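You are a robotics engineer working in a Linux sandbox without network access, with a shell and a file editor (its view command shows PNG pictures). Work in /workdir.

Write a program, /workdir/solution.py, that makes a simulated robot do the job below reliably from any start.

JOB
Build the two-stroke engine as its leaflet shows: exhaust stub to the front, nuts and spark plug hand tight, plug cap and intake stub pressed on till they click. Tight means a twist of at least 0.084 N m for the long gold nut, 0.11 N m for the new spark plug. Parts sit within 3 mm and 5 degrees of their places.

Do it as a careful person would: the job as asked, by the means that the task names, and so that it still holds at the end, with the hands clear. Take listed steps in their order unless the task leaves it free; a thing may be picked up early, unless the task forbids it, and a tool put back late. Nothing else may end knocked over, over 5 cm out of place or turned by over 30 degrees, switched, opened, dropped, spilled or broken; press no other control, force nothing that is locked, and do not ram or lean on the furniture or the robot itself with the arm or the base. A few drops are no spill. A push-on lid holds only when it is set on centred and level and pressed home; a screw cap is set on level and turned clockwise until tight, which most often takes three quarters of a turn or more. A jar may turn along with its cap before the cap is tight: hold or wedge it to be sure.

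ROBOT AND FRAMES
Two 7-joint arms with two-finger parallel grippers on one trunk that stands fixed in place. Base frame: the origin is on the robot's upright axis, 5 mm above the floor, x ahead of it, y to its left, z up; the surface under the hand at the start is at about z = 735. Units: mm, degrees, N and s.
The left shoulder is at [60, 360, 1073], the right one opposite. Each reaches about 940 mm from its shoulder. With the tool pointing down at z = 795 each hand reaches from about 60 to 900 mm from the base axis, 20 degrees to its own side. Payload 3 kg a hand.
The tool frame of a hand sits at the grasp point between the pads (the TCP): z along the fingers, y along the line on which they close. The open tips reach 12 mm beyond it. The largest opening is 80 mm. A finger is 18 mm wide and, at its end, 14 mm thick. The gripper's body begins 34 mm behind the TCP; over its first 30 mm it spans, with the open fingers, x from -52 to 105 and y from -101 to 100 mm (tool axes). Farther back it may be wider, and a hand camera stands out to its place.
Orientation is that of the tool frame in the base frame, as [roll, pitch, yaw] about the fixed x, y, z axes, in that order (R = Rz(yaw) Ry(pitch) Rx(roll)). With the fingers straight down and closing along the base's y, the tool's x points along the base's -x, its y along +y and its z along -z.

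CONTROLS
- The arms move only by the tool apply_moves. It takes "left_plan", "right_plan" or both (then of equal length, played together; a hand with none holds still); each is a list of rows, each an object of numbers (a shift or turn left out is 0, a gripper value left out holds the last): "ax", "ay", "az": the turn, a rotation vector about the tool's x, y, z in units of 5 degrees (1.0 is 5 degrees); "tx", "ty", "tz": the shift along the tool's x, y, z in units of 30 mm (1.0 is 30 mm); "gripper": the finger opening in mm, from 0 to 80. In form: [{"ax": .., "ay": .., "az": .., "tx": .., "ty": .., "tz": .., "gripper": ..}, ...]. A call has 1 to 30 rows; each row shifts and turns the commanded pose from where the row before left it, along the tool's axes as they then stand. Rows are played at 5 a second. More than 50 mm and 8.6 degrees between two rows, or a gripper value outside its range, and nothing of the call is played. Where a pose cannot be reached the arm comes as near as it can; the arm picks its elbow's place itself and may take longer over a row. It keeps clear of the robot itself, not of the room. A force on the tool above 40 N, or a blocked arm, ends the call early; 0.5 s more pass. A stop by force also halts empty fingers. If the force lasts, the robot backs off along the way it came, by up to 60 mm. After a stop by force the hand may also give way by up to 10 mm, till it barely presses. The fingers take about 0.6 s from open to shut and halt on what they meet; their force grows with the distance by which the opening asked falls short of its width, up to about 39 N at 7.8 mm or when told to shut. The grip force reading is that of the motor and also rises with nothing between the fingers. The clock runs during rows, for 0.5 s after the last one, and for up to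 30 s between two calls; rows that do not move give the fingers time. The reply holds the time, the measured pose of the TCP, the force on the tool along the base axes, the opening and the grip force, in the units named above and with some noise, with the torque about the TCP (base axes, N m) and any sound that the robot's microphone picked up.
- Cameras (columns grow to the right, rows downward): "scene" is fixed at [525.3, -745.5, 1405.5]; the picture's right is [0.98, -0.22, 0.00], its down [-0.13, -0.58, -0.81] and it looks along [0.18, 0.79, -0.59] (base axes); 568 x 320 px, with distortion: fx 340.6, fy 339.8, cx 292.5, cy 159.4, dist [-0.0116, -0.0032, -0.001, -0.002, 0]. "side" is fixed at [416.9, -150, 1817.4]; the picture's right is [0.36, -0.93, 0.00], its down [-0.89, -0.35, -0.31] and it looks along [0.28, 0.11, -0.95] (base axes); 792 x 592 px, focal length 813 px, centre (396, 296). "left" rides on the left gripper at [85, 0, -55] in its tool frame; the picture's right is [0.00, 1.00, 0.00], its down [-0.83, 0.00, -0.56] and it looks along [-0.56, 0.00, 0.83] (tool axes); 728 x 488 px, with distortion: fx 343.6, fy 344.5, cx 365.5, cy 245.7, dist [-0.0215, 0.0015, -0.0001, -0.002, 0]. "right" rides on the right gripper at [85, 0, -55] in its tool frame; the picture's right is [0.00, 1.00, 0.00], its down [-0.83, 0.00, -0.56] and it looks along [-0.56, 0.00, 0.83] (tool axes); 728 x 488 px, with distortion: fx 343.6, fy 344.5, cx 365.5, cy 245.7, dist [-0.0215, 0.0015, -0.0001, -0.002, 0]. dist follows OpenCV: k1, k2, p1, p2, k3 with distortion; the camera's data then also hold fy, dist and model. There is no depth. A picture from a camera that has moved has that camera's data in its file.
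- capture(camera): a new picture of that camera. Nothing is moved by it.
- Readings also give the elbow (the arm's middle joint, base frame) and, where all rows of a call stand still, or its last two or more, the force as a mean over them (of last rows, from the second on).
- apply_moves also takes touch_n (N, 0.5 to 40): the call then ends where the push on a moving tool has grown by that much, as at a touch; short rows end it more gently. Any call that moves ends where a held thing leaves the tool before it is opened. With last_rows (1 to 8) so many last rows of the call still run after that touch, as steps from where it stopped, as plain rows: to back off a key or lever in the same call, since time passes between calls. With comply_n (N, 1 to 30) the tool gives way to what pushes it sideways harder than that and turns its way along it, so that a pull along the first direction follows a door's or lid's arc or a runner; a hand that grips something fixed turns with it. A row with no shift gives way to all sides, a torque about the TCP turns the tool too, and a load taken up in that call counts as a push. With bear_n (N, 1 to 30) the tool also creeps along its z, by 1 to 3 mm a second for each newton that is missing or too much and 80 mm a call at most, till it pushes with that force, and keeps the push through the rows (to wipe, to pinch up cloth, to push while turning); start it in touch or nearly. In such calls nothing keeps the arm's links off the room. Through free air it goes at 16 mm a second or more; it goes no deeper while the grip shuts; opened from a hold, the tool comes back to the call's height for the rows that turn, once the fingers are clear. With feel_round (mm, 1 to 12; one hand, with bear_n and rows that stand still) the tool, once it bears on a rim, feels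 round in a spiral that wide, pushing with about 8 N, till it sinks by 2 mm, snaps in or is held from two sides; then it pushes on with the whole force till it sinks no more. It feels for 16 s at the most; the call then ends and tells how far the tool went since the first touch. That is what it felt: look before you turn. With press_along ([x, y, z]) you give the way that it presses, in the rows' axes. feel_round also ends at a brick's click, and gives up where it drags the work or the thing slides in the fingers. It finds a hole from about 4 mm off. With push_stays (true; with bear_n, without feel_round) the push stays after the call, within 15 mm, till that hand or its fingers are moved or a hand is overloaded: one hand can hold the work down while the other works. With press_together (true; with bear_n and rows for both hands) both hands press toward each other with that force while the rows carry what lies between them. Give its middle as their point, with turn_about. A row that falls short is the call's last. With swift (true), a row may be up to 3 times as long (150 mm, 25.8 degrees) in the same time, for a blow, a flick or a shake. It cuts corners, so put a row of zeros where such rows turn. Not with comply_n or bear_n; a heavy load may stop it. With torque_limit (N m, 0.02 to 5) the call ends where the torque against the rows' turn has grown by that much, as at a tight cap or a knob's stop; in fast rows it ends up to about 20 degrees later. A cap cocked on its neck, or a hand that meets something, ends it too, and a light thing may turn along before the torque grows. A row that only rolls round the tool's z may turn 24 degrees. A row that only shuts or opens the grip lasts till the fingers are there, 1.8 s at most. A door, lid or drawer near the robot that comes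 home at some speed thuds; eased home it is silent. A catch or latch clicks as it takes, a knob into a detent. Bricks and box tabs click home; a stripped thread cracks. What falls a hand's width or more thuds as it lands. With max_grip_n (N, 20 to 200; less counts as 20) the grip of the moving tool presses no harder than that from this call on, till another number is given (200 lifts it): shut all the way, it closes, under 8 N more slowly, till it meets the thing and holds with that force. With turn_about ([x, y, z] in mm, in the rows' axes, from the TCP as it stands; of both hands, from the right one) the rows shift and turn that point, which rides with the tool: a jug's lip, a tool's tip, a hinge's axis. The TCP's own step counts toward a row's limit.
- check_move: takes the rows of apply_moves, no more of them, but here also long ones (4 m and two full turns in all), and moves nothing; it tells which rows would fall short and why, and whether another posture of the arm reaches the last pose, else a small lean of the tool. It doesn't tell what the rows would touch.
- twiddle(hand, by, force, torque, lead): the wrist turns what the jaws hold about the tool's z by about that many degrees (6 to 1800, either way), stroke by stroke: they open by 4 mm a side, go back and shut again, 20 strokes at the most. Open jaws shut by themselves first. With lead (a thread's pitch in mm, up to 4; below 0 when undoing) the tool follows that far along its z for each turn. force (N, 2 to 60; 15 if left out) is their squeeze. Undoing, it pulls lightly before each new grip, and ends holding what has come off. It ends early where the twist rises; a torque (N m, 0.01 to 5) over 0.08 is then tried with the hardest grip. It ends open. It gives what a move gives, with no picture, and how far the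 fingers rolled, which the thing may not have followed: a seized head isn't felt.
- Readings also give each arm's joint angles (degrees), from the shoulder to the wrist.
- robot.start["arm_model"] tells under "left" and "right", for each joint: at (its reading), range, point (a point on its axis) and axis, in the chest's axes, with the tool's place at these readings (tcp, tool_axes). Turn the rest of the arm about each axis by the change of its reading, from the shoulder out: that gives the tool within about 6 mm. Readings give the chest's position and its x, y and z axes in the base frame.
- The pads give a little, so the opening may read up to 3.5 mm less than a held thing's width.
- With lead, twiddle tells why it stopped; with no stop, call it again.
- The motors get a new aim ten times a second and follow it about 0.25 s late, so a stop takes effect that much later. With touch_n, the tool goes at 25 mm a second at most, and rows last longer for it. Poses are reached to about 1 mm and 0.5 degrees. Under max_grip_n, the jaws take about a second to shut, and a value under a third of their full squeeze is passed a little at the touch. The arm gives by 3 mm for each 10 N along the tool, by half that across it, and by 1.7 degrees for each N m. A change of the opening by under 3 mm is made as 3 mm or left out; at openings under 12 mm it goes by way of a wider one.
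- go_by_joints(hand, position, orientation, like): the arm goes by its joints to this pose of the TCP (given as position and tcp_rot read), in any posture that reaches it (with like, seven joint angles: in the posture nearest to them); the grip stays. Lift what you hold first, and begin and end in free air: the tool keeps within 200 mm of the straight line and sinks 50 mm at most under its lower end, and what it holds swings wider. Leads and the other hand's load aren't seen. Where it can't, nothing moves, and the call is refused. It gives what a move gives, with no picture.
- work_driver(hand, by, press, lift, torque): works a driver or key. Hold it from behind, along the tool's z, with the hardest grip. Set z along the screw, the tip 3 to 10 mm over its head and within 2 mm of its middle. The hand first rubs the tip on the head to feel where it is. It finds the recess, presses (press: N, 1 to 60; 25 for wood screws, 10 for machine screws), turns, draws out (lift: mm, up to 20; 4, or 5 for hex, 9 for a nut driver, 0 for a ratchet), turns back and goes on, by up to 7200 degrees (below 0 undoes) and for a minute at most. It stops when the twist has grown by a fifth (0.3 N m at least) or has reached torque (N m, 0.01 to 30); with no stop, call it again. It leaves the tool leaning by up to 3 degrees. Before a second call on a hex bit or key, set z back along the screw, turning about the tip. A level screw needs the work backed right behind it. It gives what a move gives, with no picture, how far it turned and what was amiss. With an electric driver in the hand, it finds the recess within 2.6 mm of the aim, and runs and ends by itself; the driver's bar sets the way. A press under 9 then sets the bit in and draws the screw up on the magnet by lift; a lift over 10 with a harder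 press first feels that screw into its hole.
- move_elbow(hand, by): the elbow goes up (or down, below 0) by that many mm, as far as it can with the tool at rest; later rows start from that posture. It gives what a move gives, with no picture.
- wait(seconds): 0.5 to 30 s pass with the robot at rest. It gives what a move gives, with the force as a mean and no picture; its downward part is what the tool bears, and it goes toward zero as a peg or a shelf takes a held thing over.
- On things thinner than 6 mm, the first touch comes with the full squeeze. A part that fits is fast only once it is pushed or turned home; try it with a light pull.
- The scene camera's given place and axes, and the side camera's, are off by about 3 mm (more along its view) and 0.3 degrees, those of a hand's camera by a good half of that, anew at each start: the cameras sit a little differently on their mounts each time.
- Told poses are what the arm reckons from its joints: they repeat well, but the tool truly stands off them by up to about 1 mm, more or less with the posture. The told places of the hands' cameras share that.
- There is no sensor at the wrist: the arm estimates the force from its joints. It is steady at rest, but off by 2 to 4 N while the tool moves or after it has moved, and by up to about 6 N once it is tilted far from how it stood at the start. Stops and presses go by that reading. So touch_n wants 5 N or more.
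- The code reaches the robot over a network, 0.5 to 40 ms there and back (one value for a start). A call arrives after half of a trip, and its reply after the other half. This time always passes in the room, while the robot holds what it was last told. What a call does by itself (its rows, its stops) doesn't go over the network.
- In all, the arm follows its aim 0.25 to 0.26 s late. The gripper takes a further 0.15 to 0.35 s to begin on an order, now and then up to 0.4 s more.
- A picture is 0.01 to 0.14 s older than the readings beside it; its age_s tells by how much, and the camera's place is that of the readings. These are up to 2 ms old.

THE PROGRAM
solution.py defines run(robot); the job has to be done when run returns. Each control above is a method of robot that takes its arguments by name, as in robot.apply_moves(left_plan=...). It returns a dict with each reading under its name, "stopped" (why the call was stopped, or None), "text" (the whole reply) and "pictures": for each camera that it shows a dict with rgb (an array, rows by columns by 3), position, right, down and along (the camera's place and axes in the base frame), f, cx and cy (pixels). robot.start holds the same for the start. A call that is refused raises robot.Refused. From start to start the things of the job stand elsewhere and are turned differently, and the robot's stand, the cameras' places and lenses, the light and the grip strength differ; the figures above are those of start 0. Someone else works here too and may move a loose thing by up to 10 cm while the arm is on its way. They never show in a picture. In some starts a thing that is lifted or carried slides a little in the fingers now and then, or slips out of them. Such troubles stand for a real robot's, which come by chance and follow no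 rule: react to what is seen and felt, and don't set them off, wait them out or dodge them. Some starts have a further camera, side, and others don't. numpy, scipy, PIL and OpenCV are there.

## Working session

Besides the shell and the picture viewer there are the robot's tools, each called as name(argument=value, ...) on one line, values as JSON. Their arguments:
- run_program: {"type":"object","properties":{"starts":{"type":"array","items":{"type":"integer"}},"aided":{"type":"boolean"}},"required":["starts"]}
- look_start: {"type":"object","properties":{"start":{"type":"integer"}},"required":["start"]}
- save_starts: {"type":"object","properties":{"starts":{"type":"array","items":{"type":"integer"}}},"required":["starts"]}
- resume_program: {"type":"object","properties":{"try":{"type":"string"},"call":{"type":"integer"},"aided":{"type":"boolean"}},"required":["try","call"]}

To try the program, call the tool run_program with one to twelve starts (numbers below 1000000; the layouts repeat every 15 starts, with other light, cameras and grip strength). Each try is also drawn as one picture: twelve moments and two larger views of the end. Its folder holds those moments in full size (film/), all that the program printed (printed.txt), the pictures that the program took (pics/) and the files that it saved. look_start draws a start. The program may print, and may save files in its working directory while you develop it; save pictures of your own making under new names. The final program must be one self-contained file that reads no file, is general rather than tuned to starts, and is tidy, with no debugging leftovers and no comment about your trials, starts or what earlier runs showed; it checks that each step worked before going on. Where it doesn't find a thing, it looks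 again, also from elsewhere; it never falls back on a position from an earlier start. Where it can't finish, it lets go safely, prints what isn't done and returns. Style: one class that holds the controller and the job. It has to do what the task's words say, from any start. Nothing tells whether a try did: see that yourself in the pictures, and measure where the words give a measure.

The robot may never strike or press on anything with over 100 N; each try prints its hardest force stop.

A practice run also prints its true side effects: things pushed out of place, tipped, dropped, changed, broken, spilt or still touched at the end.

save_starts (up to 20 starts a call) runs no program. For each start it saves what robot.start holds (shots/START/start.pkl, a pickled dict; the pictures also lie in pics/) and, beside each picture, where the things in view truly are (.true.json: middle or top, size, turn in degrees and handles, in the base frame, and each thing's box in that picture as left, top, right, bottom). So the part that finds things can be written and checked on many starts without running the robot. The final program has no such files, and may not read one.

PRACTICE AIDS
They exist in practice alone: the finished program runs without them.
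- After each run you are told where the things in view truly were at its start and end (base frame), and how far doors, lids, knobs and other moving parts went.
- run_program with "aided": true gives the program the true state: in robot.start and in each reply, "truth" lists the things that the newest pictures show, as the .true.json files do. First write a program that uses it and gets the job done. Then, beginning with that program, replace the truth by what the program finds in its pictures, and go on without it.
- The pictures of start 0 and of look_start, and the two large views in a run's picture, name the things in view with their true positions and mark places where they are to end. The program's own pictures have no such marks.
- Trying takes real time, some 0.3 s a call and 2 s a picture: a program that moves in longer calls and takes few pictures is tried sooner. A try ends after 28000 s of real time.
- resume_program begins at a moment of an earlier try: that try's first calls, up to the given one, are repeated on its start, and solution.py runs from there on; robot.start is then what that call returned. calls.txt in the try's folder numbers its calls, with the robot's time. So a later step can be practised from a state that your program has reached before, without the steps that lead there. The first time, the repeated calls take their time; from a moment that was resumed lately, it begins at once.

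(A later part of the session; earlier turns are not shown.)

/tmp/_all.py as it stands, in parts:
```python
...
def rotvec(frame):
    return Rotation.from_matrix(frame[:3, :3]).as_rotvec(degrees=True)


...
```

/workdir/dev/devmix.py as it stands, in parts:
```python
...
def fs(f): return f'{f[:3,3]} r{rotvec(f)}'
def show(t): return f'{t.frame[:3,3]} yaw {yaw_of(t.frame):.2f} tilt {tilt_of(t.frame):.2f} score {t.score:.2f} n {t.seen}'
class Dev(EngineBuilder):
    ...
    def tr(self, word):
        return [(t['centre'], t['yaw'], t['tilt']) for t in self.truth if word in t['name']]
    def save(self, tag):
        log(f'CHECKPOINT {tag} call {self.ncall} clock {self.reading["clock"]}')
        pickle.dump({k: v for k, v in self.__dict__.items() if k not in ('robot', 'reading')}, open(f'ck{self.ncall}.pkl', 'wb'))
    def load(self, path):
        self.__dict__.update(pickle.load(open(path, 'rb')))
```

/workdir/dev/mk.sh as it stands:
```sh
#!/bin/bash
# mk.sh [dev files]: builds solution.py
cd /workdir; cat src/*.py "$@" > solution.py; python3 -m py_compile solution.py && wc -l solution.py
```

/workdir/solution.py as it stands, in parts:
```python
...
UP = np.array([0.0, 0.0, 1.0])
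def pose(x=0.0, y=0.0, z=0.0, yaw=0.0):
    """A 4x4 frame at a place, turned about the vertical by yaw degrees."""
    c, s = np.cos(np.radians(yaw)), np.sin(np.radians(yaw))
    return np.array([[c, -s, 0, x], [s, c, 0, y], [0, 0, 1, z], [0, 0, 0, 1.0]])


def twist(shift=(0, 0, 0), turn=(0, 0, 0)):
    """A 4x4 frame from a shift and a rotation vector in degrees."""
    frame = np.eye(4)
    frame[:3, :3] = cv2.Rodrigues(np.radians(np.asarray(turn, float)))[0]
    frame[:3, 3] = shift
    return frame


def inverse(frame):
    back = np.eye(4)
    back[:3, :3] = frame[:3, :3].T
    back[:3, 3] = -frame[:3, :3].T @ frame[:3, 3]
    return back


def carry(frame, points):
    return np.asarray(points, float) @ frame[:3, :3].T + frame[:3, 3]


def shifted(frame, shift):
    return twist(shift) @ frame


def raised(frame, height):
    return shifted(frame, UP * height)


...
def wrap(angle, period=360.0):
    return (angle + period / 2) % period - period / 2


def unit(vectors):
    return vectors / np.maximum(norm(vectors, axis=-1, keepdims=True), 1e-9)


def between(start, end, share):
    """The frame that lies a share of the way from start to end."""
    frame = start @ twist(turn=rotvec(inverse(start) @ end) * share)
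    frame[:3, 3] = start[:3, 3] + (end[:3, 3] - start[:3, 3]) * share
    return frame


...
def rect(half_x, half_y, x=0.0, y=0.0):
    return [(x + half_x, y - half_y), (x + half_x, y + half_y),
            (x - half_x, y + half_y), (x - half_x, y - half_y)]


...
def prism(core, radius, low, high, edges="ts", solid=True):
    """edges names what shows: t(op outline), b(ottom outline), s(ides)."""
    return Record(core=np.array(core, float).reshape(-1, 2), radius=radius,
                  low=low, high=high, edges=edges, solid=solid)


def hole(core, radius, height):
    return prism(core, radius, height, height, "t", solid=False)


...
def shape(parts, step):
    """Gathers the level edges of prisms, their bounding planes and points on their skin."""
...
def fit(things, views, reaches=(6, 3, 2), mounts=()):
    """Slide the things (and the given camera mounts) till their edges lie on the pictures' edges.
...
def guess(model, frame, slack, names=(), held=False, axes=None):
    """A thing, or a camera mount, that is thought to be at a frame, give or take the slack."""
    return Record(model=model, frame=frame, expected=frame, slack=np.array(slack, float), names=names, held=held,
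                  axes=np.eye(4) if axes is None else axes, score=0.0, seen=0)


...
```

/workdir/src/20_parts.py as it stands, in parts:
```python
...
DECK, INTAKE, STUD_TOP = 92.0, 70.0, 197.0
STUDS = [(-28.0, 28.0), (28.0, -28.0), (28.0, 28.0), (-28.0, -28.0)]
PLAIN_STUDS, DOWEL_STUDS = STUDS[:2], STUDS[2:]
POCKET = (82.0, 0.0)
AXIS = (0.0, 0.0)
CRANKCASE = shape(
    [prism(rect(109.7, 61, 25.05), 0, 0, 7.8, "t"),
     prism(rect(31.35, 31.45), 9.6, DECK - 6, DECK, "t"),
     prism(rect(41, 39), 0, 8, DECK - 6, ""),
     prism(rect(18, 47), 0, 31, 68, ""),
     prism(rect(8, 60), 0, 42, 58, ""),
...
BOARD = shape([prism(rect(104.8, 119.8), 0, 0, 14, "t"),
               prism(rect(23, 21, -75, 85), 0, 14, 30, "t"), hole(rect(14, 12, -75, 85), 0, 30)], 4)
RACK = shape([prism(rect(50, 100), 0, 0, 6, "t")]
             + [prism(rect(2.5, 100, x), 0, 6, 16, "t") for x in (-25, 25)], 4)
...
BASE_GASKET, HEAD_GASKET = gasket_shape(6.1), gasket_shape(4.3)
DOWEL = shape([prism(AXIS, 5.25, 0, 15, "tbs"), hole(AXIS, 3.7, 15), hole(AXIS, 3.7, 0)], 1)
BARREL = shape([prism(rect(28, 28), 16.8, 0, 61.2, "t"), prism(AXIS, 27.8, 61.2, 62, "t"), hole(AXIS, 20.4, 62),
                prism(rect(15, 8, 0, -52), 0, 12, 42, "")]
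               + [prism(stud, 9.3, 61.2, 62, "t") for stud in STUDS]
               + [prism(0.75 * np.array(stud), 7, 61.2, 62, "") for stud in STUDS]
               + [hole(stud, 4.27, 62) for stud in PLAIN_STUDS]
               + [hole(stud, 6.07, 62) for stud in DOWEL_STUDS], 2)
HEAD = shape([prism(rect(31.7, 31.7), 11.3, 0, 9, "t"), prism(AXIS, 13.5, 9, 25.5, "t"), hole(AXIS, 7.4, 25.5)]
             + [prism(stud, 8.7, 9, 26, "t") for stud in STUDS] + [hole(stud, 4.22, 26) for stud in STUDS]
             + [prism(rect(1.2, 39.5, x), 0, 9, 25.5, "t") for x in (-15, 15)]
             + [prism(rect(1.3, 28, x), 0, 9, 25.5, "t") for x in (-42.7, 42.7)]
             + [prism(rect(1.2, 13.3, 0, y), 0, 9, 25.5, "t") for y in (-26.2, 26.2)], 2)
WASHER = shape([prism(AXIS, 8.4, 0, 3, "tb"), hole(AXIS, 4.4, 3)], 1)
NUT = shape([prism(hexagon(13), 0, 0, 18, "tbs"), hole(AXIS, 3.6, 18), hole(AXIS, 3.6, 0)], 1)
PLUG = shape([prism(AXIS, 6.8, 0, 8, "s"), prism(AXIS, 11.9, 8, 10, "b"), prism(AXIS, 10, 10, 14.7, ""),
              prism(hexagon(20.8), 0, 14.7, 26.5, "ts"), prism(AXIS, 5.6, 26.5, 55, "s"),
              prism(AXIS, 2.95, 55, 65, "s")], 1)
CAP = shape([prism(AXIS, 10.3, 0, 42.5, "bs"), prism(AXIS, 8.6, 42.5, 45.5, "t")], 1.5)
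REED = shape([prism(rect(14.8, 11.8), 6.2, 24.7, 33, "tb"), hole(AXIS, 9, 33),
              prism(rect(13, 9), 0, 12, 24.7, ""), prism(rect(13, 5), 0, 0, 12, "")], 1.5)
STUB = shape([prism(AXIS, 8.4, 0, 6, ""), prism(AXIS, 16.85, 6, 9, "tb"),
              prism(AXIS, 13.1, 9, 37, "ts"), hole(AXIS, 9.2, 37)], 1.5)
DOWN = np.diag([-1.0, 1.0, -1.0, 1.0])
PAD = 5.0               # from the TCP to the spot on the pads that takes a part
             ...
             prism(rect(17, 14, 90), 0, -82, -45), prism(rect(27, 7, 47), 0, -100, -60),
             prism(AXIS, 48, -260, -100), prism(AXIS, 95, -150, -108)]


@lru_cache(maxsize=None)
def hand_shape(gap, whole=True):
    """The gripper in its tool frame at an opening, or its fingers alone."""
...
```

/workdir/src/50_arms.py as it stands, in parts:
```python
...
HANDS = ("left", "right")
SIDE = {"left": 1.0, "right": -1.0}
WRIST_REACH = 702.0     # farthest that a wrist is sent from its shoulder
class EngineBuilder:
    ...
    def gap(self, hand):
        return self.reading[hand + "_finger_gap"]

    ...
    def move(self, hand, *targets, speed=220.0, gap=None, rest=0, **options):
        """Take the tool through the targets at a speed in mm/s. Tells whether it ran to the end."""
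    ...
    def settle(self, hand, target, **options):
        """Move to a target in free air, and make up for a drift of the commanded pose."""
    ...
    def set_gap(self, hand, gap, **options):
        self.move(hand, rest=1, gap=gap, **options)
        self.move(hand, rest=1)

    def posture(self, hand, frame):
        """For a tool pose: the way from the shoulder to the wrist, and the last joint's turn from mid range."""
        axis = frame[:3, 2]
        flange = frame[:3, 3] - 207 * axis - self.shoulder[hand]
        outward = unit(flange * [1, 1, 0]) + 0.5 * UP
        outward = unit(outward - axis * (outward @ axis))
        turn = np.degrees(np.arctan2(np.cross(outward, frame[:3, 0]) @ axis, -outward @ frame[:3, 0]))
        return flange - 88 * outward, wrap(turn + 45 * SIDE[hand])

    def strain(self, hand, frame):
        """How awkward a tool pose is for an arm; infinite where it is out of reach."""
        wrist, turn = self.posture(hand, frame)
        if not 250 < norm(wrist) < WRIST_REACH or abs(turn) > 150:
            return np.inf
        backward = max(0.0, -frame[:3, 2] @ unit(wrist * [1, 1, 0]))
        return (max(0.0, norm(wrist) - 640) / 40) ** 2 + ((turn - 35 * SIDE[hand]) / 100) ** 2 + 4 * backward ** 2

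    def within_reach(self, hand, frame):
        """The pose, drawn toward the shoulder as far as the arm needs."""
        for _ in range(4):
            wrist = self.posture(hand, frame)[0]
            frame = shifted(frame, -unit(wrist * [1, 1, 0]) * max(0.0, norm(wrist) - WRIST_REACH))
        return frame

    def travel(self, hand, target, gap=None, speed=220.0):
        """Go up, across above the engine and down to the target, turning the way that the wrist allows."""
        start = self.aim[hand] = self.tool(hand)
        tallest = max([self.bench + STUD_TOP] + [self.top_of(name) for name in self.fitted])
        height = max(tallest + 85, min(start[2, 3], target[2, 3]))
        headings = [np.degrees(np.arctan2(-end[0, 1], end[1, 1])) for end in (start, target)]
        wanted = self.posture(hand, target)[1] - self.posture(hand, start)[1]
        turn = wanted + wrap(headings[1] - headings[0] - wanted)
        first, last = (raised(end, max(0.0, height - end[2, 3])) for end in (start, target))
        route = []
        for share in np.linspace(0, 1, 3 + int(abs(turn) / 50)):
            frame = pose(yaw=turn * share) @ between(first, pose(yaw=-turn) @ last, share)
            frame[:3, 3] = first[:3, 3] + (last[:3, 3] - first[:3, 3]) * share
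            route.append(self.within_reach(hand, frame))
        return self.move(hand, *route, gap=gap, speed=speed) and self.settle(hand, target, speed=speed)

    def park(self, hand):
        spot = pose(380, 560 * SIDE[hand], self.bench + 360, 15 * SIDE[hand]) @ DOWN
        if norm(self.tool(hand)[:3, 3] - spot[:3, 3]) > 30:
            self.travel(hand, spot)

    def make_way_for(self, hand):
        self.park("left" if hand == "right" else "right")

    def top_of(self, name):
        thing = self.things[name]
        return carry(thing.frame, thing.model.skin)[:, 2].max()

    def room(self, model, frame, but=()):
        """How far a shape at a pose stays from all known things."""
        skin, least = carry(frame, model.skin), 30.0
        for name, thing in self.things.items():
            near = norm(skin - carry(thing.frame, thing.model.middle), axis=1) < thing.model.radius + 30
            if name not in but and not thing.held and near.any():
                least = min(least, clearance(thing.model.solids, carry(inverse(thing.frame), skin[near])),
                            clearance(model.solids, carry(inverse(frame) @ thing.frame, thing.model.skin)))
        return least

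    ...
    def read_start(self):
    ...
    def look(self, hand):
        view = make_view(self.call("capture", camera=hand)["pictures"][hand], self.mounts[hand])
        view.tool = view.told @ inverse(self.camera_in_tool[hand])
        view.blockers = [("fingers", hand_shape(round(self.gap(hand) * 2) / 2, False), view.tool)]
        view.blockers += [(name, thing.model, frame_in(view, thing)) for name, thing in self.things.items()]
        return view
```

```bash
cd /workdir && python3 - <<'E'
p='src/20_parts.py';s=open(p).read()
old=s[s.index('HEAD = shape('):s.index('WASHER = ')]
new='''HEAD = shape([prism(rect(31.4, 30.4), 12.5, 0, 9.5, "t"), prism(AXIS, 13.5, 9, 25.7, "t"), hole(AXIS, 7.45, 25.5)]
             + [prism(stud, 8.8, 9, 26.1, "t") for stud in STUDS] + [hole(stud, 4.27, 26.1) for stud in STUDS]
             + [prism(rect(1.45, 37.9, x), 0, 9, 25.6, "t") for x in (-15.5, 15.5)]
             + [prism(rect(1.45, 28, x), 0, 9, 25.6, "t") for x in (-42.45, 42.45)]
             + [prism(rect(1.2, 14, 0, y), 0, 9, 24.6, "t") for y in (-27, 27)], 2)
'''
s=s.replace(old,new)
s=s.replace('''prism(AXIS, 48, -260, -100), prism(AXIS, 95, -150, -108)]
''','''prism(AXIS, 48, -260, -100), prism(AXIS, 95, -150, -108)]
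FOREARM = shape([prism([(0, 0), (-330, 0)], 58, -55, 128)], 20)
''')
open(p,'w').write(s)

p='src/50_arms.py';s=open(p).read()
old=s[s.index('    def posture('):s.index('    def park(')]
new='''    def posture(self, hand, frame):
        """For a tool pose, with the elbow up: the forearm's frame, and the last joint's turn from mid range."""
        axis = frame[:3, 2]
        flange = frame[:3, 3] - 207 * axis - self.shoulder[hand]
        wrist = flange - 88 * unit(flange * [1, 1, 0])
        for _ in range(3):
            span, level = max(norm(wrist), 100.0), unit(wrist * [1, 1, 0])
            bend = np.arccos(min(1.0, (span ** 2 + 392.8 ** 2 - 326.6 ** 2) / (785.6 * span)))
            slope = np.arcsin(wrist[2] / span) - bend - np.radians(12.1)
            along = level * np.cos(slope) + UP * np.sin(slope)
            hinge, aside = np.cross(along, axis), np.cross(UP, level)
            hinge = unit(hinge * np.sign(hinge @ aside) + 0.1 * aside)
            outward = unit(np.cross(axis, hinge))
            wrist = flange - 88 * outward
        forearm = twist(wrist + self.shoulder[hand])
        inward = -SIDE[hand] * hinge
        forearm[:3, :3] = np.c_[along, np.cross(inward, along), inward]
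        turn = np.degrees(np.arctan2(np.cross(outward, frame[:3, 0]) @ axis, -outward @ frame[:3, 0]))
        return forearm, wrap(turn + 45 * SIDE[hand])

    def strain(self, hand, frame):
        """How awkward a tool pose is for an arm; infinite where it is out of reach."""
        forearm, turn = self.posture(hand, frame)
        span = norm(forearm[:3, 3] - self.shoulder[hand])
        if not 250 < span < WRIST_REACH or abs(turn) > 150:
            return np.inf
        sideways = frame[:3, 2] @ unit(np.cross(UP, forearm[:3, 0]))
        return (max(0.0, span - 640) / 45) ** 2 + ((turn - 35 * SIDE[hand]) / 110) ** 2 + 2 * sideways ** 2

    def within_reach(self, hand, frame):
        """The pose, drawn toward the shoulder as far as the arm needs."""
        for _ in range(4):
            wrist = self.posture(hand, frame)[0][:3, 3] - self.shoulder[hand]
            frame = shifted(frame, -unit(wrist * [1, 1, 0]) * max(0.0, norm(wrist) - WRIST_REACH))
        return frame

    def arm_room(self, hand, frame, gap, but=()):
        """How far the hand at a pose, and the forearm behind it, stay from all known things."""
        return min(self.room(hand_shape(round(gap)), frame, but),
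                   self.room(FOREARM, self.posture(hand, frame)[0]) - 8)

    def route(self, hand, start, target, height):
        """Poses that lead up to a height and across, turning the way that the wrist allows."""
        headings = [np.degrees(np.arctan2(-end[0, 1], end[1, 1])) for end in (start, target)]
        wanted = self.posture(hand, target)[1] - self.posture(hand, start)[1]
        turn = wanted + wrap(headings[1] - headings[0] - wanted)
        first, last = (raised(end, max(0.0, height - end[2, 3])) for end in (start, target))
        poses = []
        for share in np.linspace(0, 1, 2 + int(max(abs(turn) / 16, norm(last[:3, 3] - first[:3, 3]) / 44))):
            frame = pose(yaw=turn * share) @ between(first, pose(yaw=-turn) @ last, share)
            frame[:3, 3] = first[:3, 3] + (last[:3, 3] - first[:3, 3]) * share
            poses.append(self.within_reach(hand, frame))
        return poses

    def travel(self, hand, target, gap=None, load=None):
        """Go to a pose by the lowest route that keeps the arm and its load well clear."""
        start = self.aim[hand] = self.tool(hand)
        widest = max(gap or 0.0, self.gap(hand))

        def room_at(frame):
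            return min(self.arm_room(hand, frame, widest), self.room(load.model, frame @ load.frame) if load else 30)

        height = max(start[2, 3], target[2, 3])
        while height < self.bench + 380 and any(room_at(f) < 16 for f in self.route(hand, start, target, height)):
            height += 30
        route = self.route(hand, start, target, height)
        if gap is not None and height > start[2, 3] and not self.move(hand, route[0]):
            return False
        return self.move(hand, *route, target, gap=gap, rest=1)

'''
s=s.replace(old,new)
old=s[s.index('    def top_of('):s.index('    def room(')]
s=s.replace(old,'')
s=s.replace("skin, least = carry(frame, model.skin), 30.0","skin = carry(frame, model.skin)\n        least = min(30.0, skin[:, 2].min() - self.bench)")
open(p,'w').write(s)
E
cat > src/40_kinds.py <<'E'
# ------------------------------------------------------------------- steps


def grips(spots, pitches, drop=0.0, cost=0.0):
    """Tool poses in a part's frame, from spots (x, y, z, yaw) for the pads and leans about the closing line.

    drop is the height above its seat at which a part that is held so has to be let go.
    """
    return [Record(frame=pose(x, y, z + min(3.5, abs(pitch) / 9), yaw) @ DOWN
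                   @ twist(turn=(0, pitch, 0)) @ twist((0, 0, -PAD)),
                   drop=drop, cost=cost + (pitch / 25) ** 2)
            for x, y, z, yaw in spots for pitch in pitches]


def kind(label, model, holds, width, opening, period, mouth, squeeze=200, seat_period=None, finish="lay"):
    """A kind of part. It looks the same every period degrees, and meets its guide mouth mm above its seat."""
    return Record(label=label, model=model, grips=holds, width=width, opening=opening, period=period, mouth=mouth,
                  squeeze=squeeze, seat_period=seat_period or period, finish=finish)


ROUND = 15
LEANS = (0, 12, -12, 24, -24, 35, -35)
BARREL_TOP = DECK + 63.5
HEAD_TOP = BARREL_TOP + 28
SEATS = {"dowel": DECK - 4.5, "green": DECK, "barrel": DECK + 2, "copper": BARREL_TOP, "head": BARREL_TOP + 2,
         "washer": HEAD_TOP, "nut": HEAD_TOP + 3, "plug": HEAD_TOP - 8, "cap": HEAD_TOP + 25,
         "reed": INTAKE - 25, "stub": INTAKE + 2}
RING = [(0, 0, 4.5, 0), (0, 0, 4.5, 90)]
KINDS = {
    "dowel": kind("dowel", DOWEL, grips([(0, 0, 10.5, 0)], LEANS, 66), 10.5, 24, ROUND, STUD_TOP),
    "green": kind("green base gasket", BASE_GASKET, grips(RING, [0], 8) + grips(RING, LEANS, 70, 3), 64, 75, 180,
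                  STUD_TOP, 20),
    "barrel": kind("barrel", BARREL, grips([(32.7 * x, 32.7 * y, 57, 90 * x * x + flip) for flip in (0, 180)
                                            for x, y in ((1, 0), (-1, 0), (0, 1), (0, -1))], LEANS[:3]),
                   26.5, 38, 360, STUD_TOP),
    "copper": kind("copper head gasket", HEAD_GASKET, grips(RING, [0], 4) + grips(RING, LEANS[1:], 8), 64, 75, 180,
                   STUD_TOP, 20),
    "head": kind("head", HEAD, grips([(0, 0, 19.5, 90)], LEANS[:5]), 34, 44, 180, STUD_TOP),
    "washer": kind("washer", WASHER, grips([(0, 0, 5, 0)], LEANS, 4), 17, 28, ROUND, STUD_TOP),
    "nut": kind("nut", NUT, grips([(0, 0, 12, 30)], LEANS, 2), 13, 26, 60, STUD_TOP, 200, ROUND, "screw"),
    "plug": kind("spark plug", PLUG, grips([(0, 0, 42, 0)], LEANS, 2), 11, 26, ROUND, HEAD_TOP, 200, ROUND, "screw"),
    "cap": kind("plug cap", CAP, grips([(0, 0, 28, 0)], LEANS), 20.5, 34, ROUND, HEAD_TOP + 58, finish="press"),
    "reed": kind("reed valve", REED, grips([(0, 0, 33.5, 0), (0, 0, 33.5, 90)], LEANS), 36, 54, 180, INTAKE),
    "stub": kind("intake stub", STUB, grips([(0, 0, 27, 0)], LEANS), 26, 40, ROUND, INTAKE + 8, finish="press"),
}


E
cat > src/60_job.py <<'E'

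    # ---- planning

    def best_turn(self, hand, frame, period, grip, gap, but):
        """The cost and the pose of the easiest of a part's like turns for a grip."""
        best = (np.inf, None)
        turned = [frame @ pose(yaw=turn) for turn in range(0, 360, period)]
        for strain, option in sorted(((self.strain(hand, f @ grip.frame), f) for f in turned), key=lambda o: o[0]):
            if strain >= best[0]:
                break
            tool = option @ grip.frame
            room = self.arm_room(hand, tool, gap, but)
            if room > 0.3 and self.strain(hand, raised(tool, 40)) < np.inf:
                room = min(self.arm_room(hand, raised(tool, height), gap, but) for height in (12, 45))
                cost = strain + (max(0.0, 12 - room) / 7) ** 2
                if room > 0.3 and cost < best[0]:
                    best = (cost, option)
        return best

    def plan(self, name, seat, hands=HANDS):
        """The hand, grip and turns that bring a part to a seat most easily, or None."""
        thing, best = self.things[name], None
        part = thing.kind
        for grip in sorted(part.grips, key=lambda g: g.cost):
            for hand in hands:
                if best and grip.cost >= best.cost:
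                    break
                taking, source = self.best_turn(hand, thing.frame, part.period, grip, part.opening, (name,))
                if source is None or (best and grip.cost + taking >= best.cost):
                    continue
                setting, goal = self.best_turn(hand, raised(seat, grip.drop), part.seat_period, grip,
                                               part.width + 8, (name,))
                if goal is not None and not (best and grip.cost + taking + setting >= best.cost):
                    best = Record(hand=hand, grip=grip, source=source, goal=goal, cost=grip.cost + taking + setting)
        return best
E
cat > dev/x2.py <<'E'

FLAT=[3,3,1.5,.05,.05,3]; RND=[3,3,1.5,.05,.05,.01]
STEPS=[('d0','dowel',DOWEL_STUDS[0]),('d1','dowel',DOWEL_STUDS[1])]+[(n,n,AXIS) for n in('green','barrel','copper','head')]+[(f'w{i}','washer',STUDS[i]) for i in range(4)]+[(f'n{i}','nut',STUDS[i]) for i in range(4)]+[('plug','plug',AXIS),('cap','cap',AXIS),('reed','reed',POCKET),('stub','stub',POCKET)]
class X(Dev):
    def setup(s):
        s.read_start(); s.bench=735.
        T=s.things
        def add(n,m,f,sl=FLAT): T[n]=guess(m,f,sl,(n,))
        add('case',CRANKCASE,pose(671.6,42.8,734.7,-81.06),[3,3,1.5,.005,.005,3])
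        add('barrel',BARREL,pose(513.3,147,735,10));add('head',HEAD,pose(653.3,212.5,735,-102.4))
        add('green',BASE_GASKET,pose(594,343.5,751,-70.3));add('copper',HEAD_GASKET,pose(698,380,751,-70.3))
        add('reed',REED,pose(804.3,37,735,-60));add('d0',DOWEL,pose(763.3,-50.5,735),RND);add('d1',DOWEL,pose(782.4,155.5,735),RND)
        B=pose(774.2,-245.4,735,-78);add('board',BOARD,B);add('rack',RACK,pose(646,362,735,-70.3))
        for i in range(4):
            add(f'w{i}',WASHER,B@pose(-75+50*i,-40,23),RND);add(f'n{i}',NUT,B@pose(-75+50*i,-92,14))
        add('plug',PLUG,B@pose(25,20,6.3));add('cap',CAP,B@pose(72,75,14),RND);add('stub',STUB,B@pose(0,85,9),RND)
        add('leaflet',shape([prism(rect(211,(130-i*14)/2,84,203+(130+i*14)/2),0,0,40*(i+1)) for i in range(8)],20),T['case'].frame)
        s.kinds()
    def kinds(s):
        for n,k,xy in STEPS: t=s.things[n];t.kind=KINDS[k];t.model=t.kind.model;t.seat=pose(*xy,SEATS[k])
    def calib(s):
        E=s.things['case']
        for h,poses in (('right',[(0,-25),(60,0),(100,-30),(110,10),(-30,0)]),('left',[(10,-25),(-40,0),(-80,-30),(-90,10),(50,0)])):
            s.make_way_for(h);V=[]
            for i,(y,p) in enumerate(poses):
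                s.travel(h,pose(*carry(E.frame,(0,0,150)),y)@DOWN@twist(turn=(0,p,0))@twist((20,0,-125)))
                V.append(s.look(h))
            fit([E],V,(12,8,5,3,2,2),[s.mounts[h]]);log(h,show(E),'mount',fs(s.mounts[h].frame))
        E.expected=E.frame
    def planned(s,n):
        t0=time.time();p=s.plan(n,s.things['case'].frame@s.things[n].seat)
        log('PLAN',n,p.hand,f'{p.cost:.2f} grip',fs(p.grip.frame@DOWN),'pick',fs(p.source@p.grip.frame@DOWN),'put',fs(p.goal@p.grip.frame@DOWN),f'{time.time()-t0:.1f}s')
        return p
    def pick(s,n):
        p=s.p=s.planned(n);h=p.hand;s.n=n;s.h=h
        t=s.things[n];s.make_way_for(h);k=t.kind;G=p.grip.frame;t.frame=t.expected=p.source;s.goal=inverse(s.things['case'].frame)@p.goal
        word=k.label.split()[0]
        s.travel(h,s.within_reach(h,raised(t.frame@G,70)),gap=k.opening);V=[s.look(h)];fit([t],V,(12,8,4,2));log(show(t))
        s.settle(h,raised(t.frame@G,25));V.append(s.look(h));fit([t],V,(4,2));log(show(t))
        s.settle(h,t.frame@G,touch_n=6);V.append(s.look(h));fit([t],V,(4,2));log(show(t),s.tr(word)[:1])
        s.set_gap(h,0,max_grip_n=k.squeeze)
        t.frame=t.expected=inverse(V[-1].tool)@t.frame;t.held=True;log('in hand',fs(DOWN@t.frame))
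        t.axes=inverse(t.frame)@twist((0,0,PAD))
        t.slack=np.array([1,2,1,3,3,3] if t.model.radius>30 and n!='plug' else [.1,2,.03,.1,.3,.1])
        s.move(h,raised(s.aim[h],30),speed=60,rest=1);s.inhand()
    def inhand(s):
        t=s.things[s.n];v=s.look(s.h);fit([t],[v],(8,4,2));log('held',fs(DOWN@t.frame),f'{t.score:.2f}',t.seen,'gap',s.gap(s.h));return v
    def where(s): return inverse(s.things['case'].frame)@s.tool(s.h)@s.things[s.n].frame
    def to(s,z): return s.things['case'].frame@raised(s.goal,z-s.goal[2,3])@inverse(s.things[s.n].frame)
    def hover(s,off=(0,0)):
        E=s.things['case'];h=s.h;t=s.things[s.n];z=t.kind.mouth;s.goal=shifted(s.goal,(*off,0))
        s.travel(h,s.to(z+20),load=t)
        v=s.inhand();E.expected=E.frame;E.slack=np.array([1,1,.5,.005,.005,.3]);fit([E],[v],(4,2));log('case',show(E))
        s.settle(h,s.to(z+7),speed=50)
        v=s.inhand()
        for i in range(7):
            e=s.to(z+max(2,4-i))[:3,3]-s.tool(h)[:3,3]
            if norm(e[:2])<.3 and i: break
            s.move(h,shifted(s.aim[h],e*[.7,.7,1]),speed=15)
        log('at',i,fs(s.where()))
    def down(s,z,speed=10,touch=5):
        ok=s.move(s.h,raised(s.aim[s.h],z-s.where()[2,3]),speed=speed,touch_n=touch);log('down',z,ok,fs(s.where()));return ok
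    def feel(s,r=3,N=9):
        s.move(s.h,rest=5,bear_n=N,feel_round=r,press_along=[float(v) for v in -s.tool(s.h)[2,:3]]);log('felt',fs(s.where()))
    def thread(s,off=(0,0)):
        s.hover(off);z=s.goal[2,3];mouth=s.things[s.n].kind.mouth
        if not s.down(max(z,mouth-7)): s.feel()
        if z<s.where()[2,3]-1: s.down(z,20,6)
        s.inhand()
    def release(s):
        h,n=s.h,s.n;t=s.things[n];s.set_gap(h,t.kind.width+8);t.held=False;t.axes=np.eye(4);t.slack=np.array(FLAT)
        t.frame=t.expected=s.things['case'].frame@t.seat
        s.move(h,raised(s.aim[h],max(30,s.bench+235-s.aim[h][2,3])),speed=80,rest=1);v=s.look(h);fit([t],[v],(6,3,2));log('released',fs(inverse(s.things['case'].frame)@t.frame),f'{t.score:.2f}',s.tr(t.kind.label.split()[0]))
        s.move(h,rest=1);s.save(n)
E
cat > dev/r.py <<'E'
def run(robot):
    s=X(robot);s.setup();s.calib()
    for n,_,_ in STEPS[:10]:
        s.pick(n);s.thread({'d1':(1.8,0),'w1':(0,2.2)}.get(n,(0,0)));s.release()
    s.pick('n0');s.hover();s.down(185);s.inhand();s.move(s.h,rest=1);s.save('nut down')
E
dev/mk.sh dev/devmix.py dev/x2.py dev/r.py && cat > /tmp/t3.py <<'E'
import os;os.chdir('/tmp')
exec(open('/workdir/solution.py').read())
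log=print
s=X(Record(start=pickle.load(open('/workdir/shots/0/start.pkl','rb'))));s.setup()
for h in HANDS: print(s.posture(h,s.tool(h)))
for n,_,_ in STEPS:
    try: s.planned(n)
    except AttributeError: print('NO',n)
    t=s.things[n];t.frame=s.things['case'].frame@t.seat
E
python3 /tmp/t3.py
```

```text
819 solution.py
(array([[   0.84,    0.29,   -0.46,  439.77],
       [  -0.43,   -0.15,   -0.89,  164.54],
       [  -0.33,    0.95,   -0.  , 1350.17],
       [   0.  ,    0.  ,    0.  ,    1.  ]]), np.float64(72.3558833257523))
(array([[   0.86,   -0.43,   -0.26,  370.04],
       [   0.23,   -0.11,    0.97, -277.2 ],
       [  -0.45,   -0.89,    0.  , 1295.82],
       [   0.  ,    0.  ,    0.  ,    1.  ]]), np.float64(-59.9660107922989))
NO d0
PLAN d1 left 5.54 grip [ 2.87  0.   18.1 ] r[ 0. 35.  0.] pick [780.97 157.98 753.1 ] r[-36.45  21.05 115.62] put [636.76  65.66 906.3 ] r[  51.55    4.03 -163.49] 2.9s
PLAN green left 1.78 grip [0.  0.  9.5] r[ 0.  0. 90.] pick [594.  343.5 760.5] r[ 0.   0.  19.7] put [671.6  42.8 844.2] r[0.   0.   8.94] 0.2s
PLAN barrel right 0.86 grip [32.7  0.  62. ] r[ 0.  0. 90.] pick [545.5  152.68 797.  ] r[  0.   0. 100.] put [676.68  10.5  890.7 ] r[0.   0.   8.94] 1.2s
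PLAN copper left 0.38 grip [0.  0.  9.5] r[ 0.  0. 90.] pick [698.  380.  760.5] r[ 0.   0.  19.7] put [671.6  42.8 903.7] r[0.   0.   8.94] 0.2s
PLAN head left 0.19 grip [ 0.   0.  24.5] r[ 0.  0. 90.] pick [653.3 212.5 759.5] r[  0.    0.  -12.4] put [671.6  42.8 916.7] r[0.   0.   8.94] 0.1s
PLAN w0 right 0.42 grip [-1.04  0.   11.22] r[  0. -12.   0.] pick [ 718.55 -180.83  769.22] r[  2.83 -11.78  26.9 ] put [694.1   74.16 933.42] r[  4.08 -11.53  38.8 ] 1.3s
PLAN w1 right 0.20 grip [ 0.  0. 10.] r[0. 0. 0.] pick [ 729.88 -229.26  768.  ] r[ 0.  0. 27.] put [648.29  10.79 932.2 ] r[ 0.    0.   38.94] 0.5s
PLAN w2 right 0.41 grip [-1.04  0.   11.22] r[  0. -12.   0.] pick [ 739.26 -278.39  769.22] r[  1.26 -11.96  11.96] put [702.8   18.84 933.42] r[  4.08 -11.53  38.8 ] 1.2s
PLAN w3 right 0.19 grip [ 0.  0. 10.] r[0. 0. 0.] pick [ 750.67 -327.08  768.  ] r[ 0.  0. 12.] put [639.59  66.11 932.2 ] r[ 0.    0.   53.94] 0.4s
PLAN n0 right 0.39 grip [-0.9  -0.52 18.22] r[  3.14 -11.72  29.89] pick [ 667.6  -191.38  767.22] r[  1.26 -11.96  11.96] put [694.1   74.16 941.42] r[  4.08 -11.53  38.8 ] 0.9s
PLAN n1 right 0.11 grip [ 0.  0. 17.] r[ 0.  0. 30.] pick [ 679.01 -240.07  766.  ] r[ 0.  0. 12.] put [648.29  10.79 940.2 ] r[ 0.    0.   38.94] 0.4s
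PLAN n2 right 0.36 grip [-0.9  -0.52 18.22] r[  3.14 -11.72  29.89] pick [ 688.39 -289.2   767.22] r[  1.26 -11.96  11.96] put [702.8   18.84 941.42] r[  4.08 -11.53  38.8 ] 0.9s
PLAN n3 right 0.10 grip [ 0.  0. 17.] r[ 0.  0. 30.] pick [ 699.8  -337.89  766.  ] r[ 0.  0. 12.] put [639.59  66.11 940.2 ] r[ 0.    0.   38.94] 0.3s
PLAN plug right 0.23 grip [-1.04  0.   48.22] r[  0. -12.   0.] pick [ 797.94 -265.91  789.52] r[  1.26 -11.96  11.96] put [670.79  42.15 960.42] r[  4.08 -11.53  38.8 ] 0.4s
PLAN cap right 1.08 grip [-2.03  0.   35.23] r[  0. -24.   0.] pick [ 860.54 -300.66  784.23] r[  2.51 -23.91  11.82] put [670.02  41.52 978.43] r[  8.15 -23.06  38.36] 0.7s
NO reed
PLAN stub right 2.41 grip [-2.03  0.   34.23] r[  0. -24.   0.] pick [ 855.35 -228.15  778.23] r[  2.51 -23.91  11.82] put [684.66 -40.21 840.93] r[ 20.69 -17.69  97.33] 2.8s
```

```bash
cd /workdir && python3 - <<'E'
p='src/20_parts.py';s=open(p).read()
s=s.replace('''prism(AXIS, 48, -260, -100), prism(AXIS, 95, -150, -108)]
FOREARM = shape([prism([(0, 0), (-330, 0)], 58, -55, 128)], 20)''','''prism(AXIS, 46, -290, -100), prism(rect(26, 102), 0, -150, -100)]
FOREARM = shape([prism([(0, 0), (-330, 0)], 53, -50, 105), prism([(0, 0), (-150, 0)], 42, 105, 130)], 20)''')
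open(p,'w').write(s)
p='src/40_kinds.py';s=open(p).read()
old=s[s.index('def grips('):s.index('def kind(')]
new='''def grips(spots, pitches, drop=0.0, cost=0.0, rolls=(0,)):
    """Tool poses in a part's frame, from spots (x, y, z, yaw) for the pads and leans about the closing line.

    drop is the height above its seat at which a part that is held so has to be let go. A hand that
    is rolled as it takes a light part tips the part into line with its pads.
    """
    def tool(x, y, z, yaw, pitch, roll, rolled):
        return (pose(x, y, z + min(3.5, abs(pitch) / 9) + abs(roll) / 5, yaw) @ DOWN @ twist(turn=(rolled, 0, 0))
                @ twist(turn=(0, pitch, 0)) @ twist((0, 0, -PAD)))

    return [Record(taking=tool(*spot, pitch, roll, roll), frame=tool(*spot, pitch, roll, 0),
                   drop=drop, cost=cost + (pitch / 18) ** 2 + (roll / 8) ** 2)
            for spot in spots for pitch in pitches for roll in rolls]


'''
s=s.replace(old,new)
s=s.replace('grips([(0, 0, 10.5, 0)], LEANS, 66), 10.5, 24,','grips([(0, 0, 10.5, 0)], LEANS, 66) + grips([(0, 0, 11, 0)], LEANS[:3], 66, 0, (12, -12)), 10.5, 20,')
open(p,'w').write(s)
p='src/60_job.py';s=open(p).read()
s=s.replace('f @ grip.frame','f @ grip').replace('option @ grip.frame','option @ grip').replace('part.period, grip,','part.period, grip.taking,').replace('part.seat_period, grip,','part.seat_period, grip.frame,')
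open(p,'w').write(s)
p='dev/x2.py';s=open(p).read()
s=s.replace("G=p.grip.frame;","G=p.grip.taking;").replace("t.frame=t.expected=inverse(V[-1].tool)@t.frame;","t.frame=t.expected=inverse(p.grip.frame)@G@inverse(V[-1].tool)@t.frame;").replace("fs(p.source@p.grip.frame@DOWN)","fs(p.source@p.grip.taking@DOWN)")
open(p,'w').write(s)
E
dev/mk.sh dev/devmix.py dev/x2.py dev/r.py; python3 /tmp/t3.py | grep -E "NO|d0|d1|reed|stub|cap|plug"
```

```text
823 solution.py
NO d0
PLAN d1 left 3.12 grip [-2.03  0.   17.73] r[  0. -24.   0.] pick [780.44 154.97 752.73] r[  3.14 -23.86  14.78] put [637.94  67.31 905.93] r[ -7.55 -23.2  -35.52] 5.9s
PLAN plug right 0.29 grip [ 0.  0. 47.] r[0. 0. 0.] pick [ 798.96 -265.7   788.3 ] r[ 0.  0. 12.] put [671.6  42.8 959.2] r[ 0.    0.   38.94] 0.1s
PLAN cap right 1.41 grip [-1.04  0.   34.22] r[  0. -12.   0.] pick [ 861.51 -300.45  783.22] r[  1.26 -11.96  11.96] put [670.79  42.15 977.42] r[  4.08 -11.53  38.8 ] 0.4s
NO reed
PLAN stub right 3.26 grip [-2.03  0.   34.23] r[  0. -24.   0.] pick [ 855.35 -228.15  778.23] r[  2.51 -23.91  11.82] put [684.66 -40.21 840.93] r[ 20.69 -17.69  97.33] 2.3s
```

```bash
cd /workdir && cat > /tmp/t4.py <<'E'
import os;os.chdir('/tmp')
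exec(open('/workdir/solution.py').read())
log=print
s=X(Record(start=pickle.load(open('/workdir/shots/0/start.pkl','rb'))));s.setup()
def tab(n,fr,attr,gap,top=12):
    t=s.things[n];R=[]
    for h in HANDS:
        for gi,g in enumerate(t.kind.grips):
            for y in range(0,360,t.kind.period):
                f=fr@pose(yaw=y)@getattr(g,attr);fa,turn=s.posture(h,f);span=norm(fa[:3,3]-s.shoulder[h])
                if span>730 or abs(turn)>170: continue
                a=s.room(hand_shape(gap),f,(n,));b=s.room(FOREARM,fa)
                R.append((min(a,b,715-span),h,gi,y,round(a,1),round(b,1),round(span),round(turn),f[:3,2]))
    R.sort(key=lambda r:-r[0])
    for r in R[:top]: print(r[1:])
tab('d0',s.things['d0'].frame,'taking',20)
for n,_,_ in STEPS[:16]:
    t=s.things[n];t.frame=s.things['case'].frame@t.seat
print();tab('reed',s.things['reed'].frame,'taking',54)
print();tab('reed',s.things['case'].frame@s.things['reed'].seat,'frame',44)
E
python3 /tmp/t4.py
```

```text
('right', 8, 15, np.float64(0.7), np.float64(7.4), 686, -43, array([-0.05,  0.2 , -0.98]))
('right', 10, 0, np.float64(1.2), np.float64(17.4), 715, -58, array([-0.21,  0.2 , -0.96]))
('right', 11, 180, np.float64(1.2), np.float64(17.4), 715, 122, array([-0.21,  0.2 , -0.96]))
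('right', 2, 150, np.float64(-1.9), np.float64(4.6), 716, 87, array([-0.18,  0.1 , -0.98]))
('right', 7, 195, np.float64(-2.3), np.float64(7.4), 686, 137, array([-0.05,  0.2 , -0.98]))
('right', 1, 330, np.float64(-2.7), np.float64(4.6), 716, -93, array([-0.18,  0.1 , -0.98]))
('right', 10, 345, np.float64(-2.8), np.float64(19.6), 700, -70, array([-0.15,  0.25, -0.96]))
('right', 11, 165, np.float64(-2.8), np.float64(19.6), 700, 110, array([-0.15,  0.25, -0.96]))
('right', 2, 135, np.float64(-2.9), np.float64(7.9), 707, 74, array([-0.15,  0.15, -0.98]))
('right', 7, 180, np.float64(-3.2), np.float64(1.8), 676, 122, array([ 0.  ,  0.21, -0.98]))
('right', 3, 285, np.float64(-3.3), np.float64(26.1), 686, -122, array([-0.11,  0.39, -0.91]))
('right', 3, 300, np.float64(-3.3), np.float64(27.2), 706, -112, array([-0.2 ,  0.35, -0.91]))

('right', 12, 180, np.float64(-28.7), np.float64(-26.3), 674, 141, array([ 0.5 ,  0.29, -0.82]))
('right', 13, 0, np.float64(-28.7), np.float64(-26.3), 674, -39, array([ 0.5 ,  0.29, -0.82]))
('left', 5, 180, np.float64(-30.0), np.float64(-37.8), 664, 149, array([ 0.29, -0.5 , -0.82]))
('left', 6, 0, np.float64(-30.0), np.float64(-37.8), 664, -31, array([ 0.29, -0.5 , -0.82]))
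('left', 3, 180, np.float64(-29.9), np.float64(-41.4), 675, 169, array([ 0.2 , -0.35, -0.91]))
('left', 4, 0, np.float64(-29.9), np.float64(-41.4), 675, -11, array([ 0.2 , -0.35, -0.91]))
('right', 8, 180, np.float64(4.7), np.float64(-42.6), 722, 137, array([ 0.18,  0.1 , -0.98]))
('right', 9, 0, np.float64(-8.2), np.float64(-42.6), 722, -43, array([ 0.18,  0.1 , -0.98]))
('left', 12, 180, np.float64(-28.7), np.float64(-42.6), 681, -46, array([ 0.5 ,  0.29, -0.82]))
('left', 13, 0, np.float64(-28.7), np.float64(-42.6), 681, 134, array([ 0.5 ,  0.29, -0.82]))
('right', 11, 0, np.float64(-18.6), np.float64(-42.8), 692, -42, array([ 0.35,  0.2 , -0.91]))
('right', 10, 180, np.float64(-18.6), np.float64(-42.8), 692, 138, array([ 0.35,  0.2 , -0.91]))

('right', 4, 180, np.float64(1.0), 30.0, 601, 55, array([-0.06,  0.4 , -0.91]))
('right', 6, 180, np.float64(1.0), 30.0, 602, 67, array([-0.09,  0.57, -0.82]))
('right', 2, 180, np.float64(-3.4), 30.0, 606, 40, array([-0.03,  0.21, -0.98]))
('left', 3, 0, np.float64(-9.1), 30.0, 718, 4, array([-0.06,  0.4 , -0.91]))
('right', 3, 0, np.float64(-9.1), 30.0, 601, -125, array([-0.06,  0.4 , -0.91]))
('right', 5, 0, np.float64(-10.5), 30.0, 602, -113, array([-0.09,  0.57, -0.82]))
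('left', 1, 0, np.float64(-11.5), np.float64(18.1), 685, 3, array([-0.03,  0.21, -0.98]))
('right', 1, 0, np.float64(-11.5), 30.0, 606, -140, array([-0.03,  0.21, -0.98]))
('right', 0, 180, np.float64(-14.3), 30.0, 616, 27, array([ 0.,  0., -1.]))
('left', 7, 180, np.float64(-24.0), np.float64(1.3), 654, -94, array([ 0.,  0., -1.]))
('right', 7, 180, np.float64(-24.0), 30.0, 616, 117, array([ 0.,  0., -1.]))
('left', 7, 0, np.float64(-24.0), np.float64(1.3), 654, 86, array([ 0.,  0., -1.]))
```

```bash
cd /workdir && sed -i 's/self.posture(hand, frame)\[0\]) - 8)/self.posture(hand, frame)[0]) - 4)/' src/50_arms.py && cat > dev/r.py <<'E'
def run(robot):
    s=X(robot);s.setup()
    for h in HANDS:
      for z,yaw,pitch in ((770,0,0),(1000,0,0),(770,90,20),(770,0,-30),(950,0,-50)):
        out=[]
        for span in (704,708,711,714,717):
            f=pose(700,SIDE[h]*200,z,yaw*-SIDE[h])@DOWN@twist(turn=(0,pitch,0))
            for _ in range(6): f[0,3]+=span-norm(s.posture(h,f)[0][:3,3]-s.shoulder[h])
            st=inverse(s.tool(h))@f
            r=robot.check_move(**{h+'_plan':[dict(zip(("tx","ty","tz","ax","ay","az"),map(float,np.r_[st[:3,3]/30,rotvec(st)/5])))]});s.ncall+=1
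            out.append(r['text'][-60:].replace('\n',' ') if 'short by' not in r['text'] else r['text'][r['text'].index('short by'):][:16])
        log(h,z,yaw,pitch,[o[:18] for o in out])
    s.calib()
    for n,_,_ in STEPS[:10]:
        s.pick(n);s.thread({'d1':(1.8,0),'w1':(0,2.2)}.get(n,(0,0)));s.release()
    s.pick('n0');s.hover();s.down(185);s.inhand();s.move(s.h,rest=1);s.save('nut down')
E
dev/mk.sh dev/devmix.py dev/x2.py dev/r.py; python3 /tmp/t3.py | grep -E "NO|d0|d1"
```

```text
834 solution.py
PLAN d0 right 5.72 grip [ 0.   0.  18.4] r[0. 0. 0.] pick [763.57 -51.5  753.29] r[11.93  1.57 14.95] put [703.61  19.49 906.6 ] r[ 0.    0.   38.94] 6.6s
PLAN d1 left 3.12 grip [-2.03  0.   17.73] r[  0. -24.   0.] pick [780.44 154.97 752.73] r[  3.14 -23.86  14.78] put [637.94  67.31 905.93] r[ -7.55 -23.2  -35.52] 6.4s
NO reed
```

run_program(starts=[0], aided=true)

```text
start 0: the program ran to its end; ended at 422 s after 385 calls; force stops 0; side effects: none; picture: runs/008_start0/film.png
truly, at the start (base frame, mm): green base gasket middle [594.0, 343.0, 752.0], turned -70.0 degrees; copper head gasket middle [698.0, 380.0, 752.0], turned -70.0 degrees; finned cylinder barrel middle [515.0, 138.0, 766.0], turned 10.0 degrees; small finned head middle [654.0, 212.0, 748.0], turned -102.0 degrees; hollow dowel middle [782.0, 155.0, 743.0], turned 56.0 degrees; hollow dowel middle [763.0, -50.0, 743.0], turned 81.0 degrees; thick black washer middle [719.0, -180.0, 760.0], turned -78.0 degrees; thick black washer middle [730.0, -229.0, 760.0], turned -78.0 degrees; thick black washer middle [740.0, -278.0, 760.0], turned -78.0 degrees; thick black washer middle [751.0, -327.0, 760.0], turned -78.0 degrees; reed valve middle [804.0,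 37.0, 752.0], turned -60.0 degrees; long gold nut middle [668.0, -191.0, 758.0], turned -78.0 degrees; long gold nut middle [679.0, -240.0, 758.0], turned -78.0 degrees; long gold nut middle [689.0, -289.0, 758.0], turned -78.0 degrees; long gold nut middle [700.0, -338.0, 758.0], turned -78.0 degrees; new spark plug middle [799.0, -265.0, 774.0], turned -78.0 degrees
truly, at the end (base frame, mm):
```

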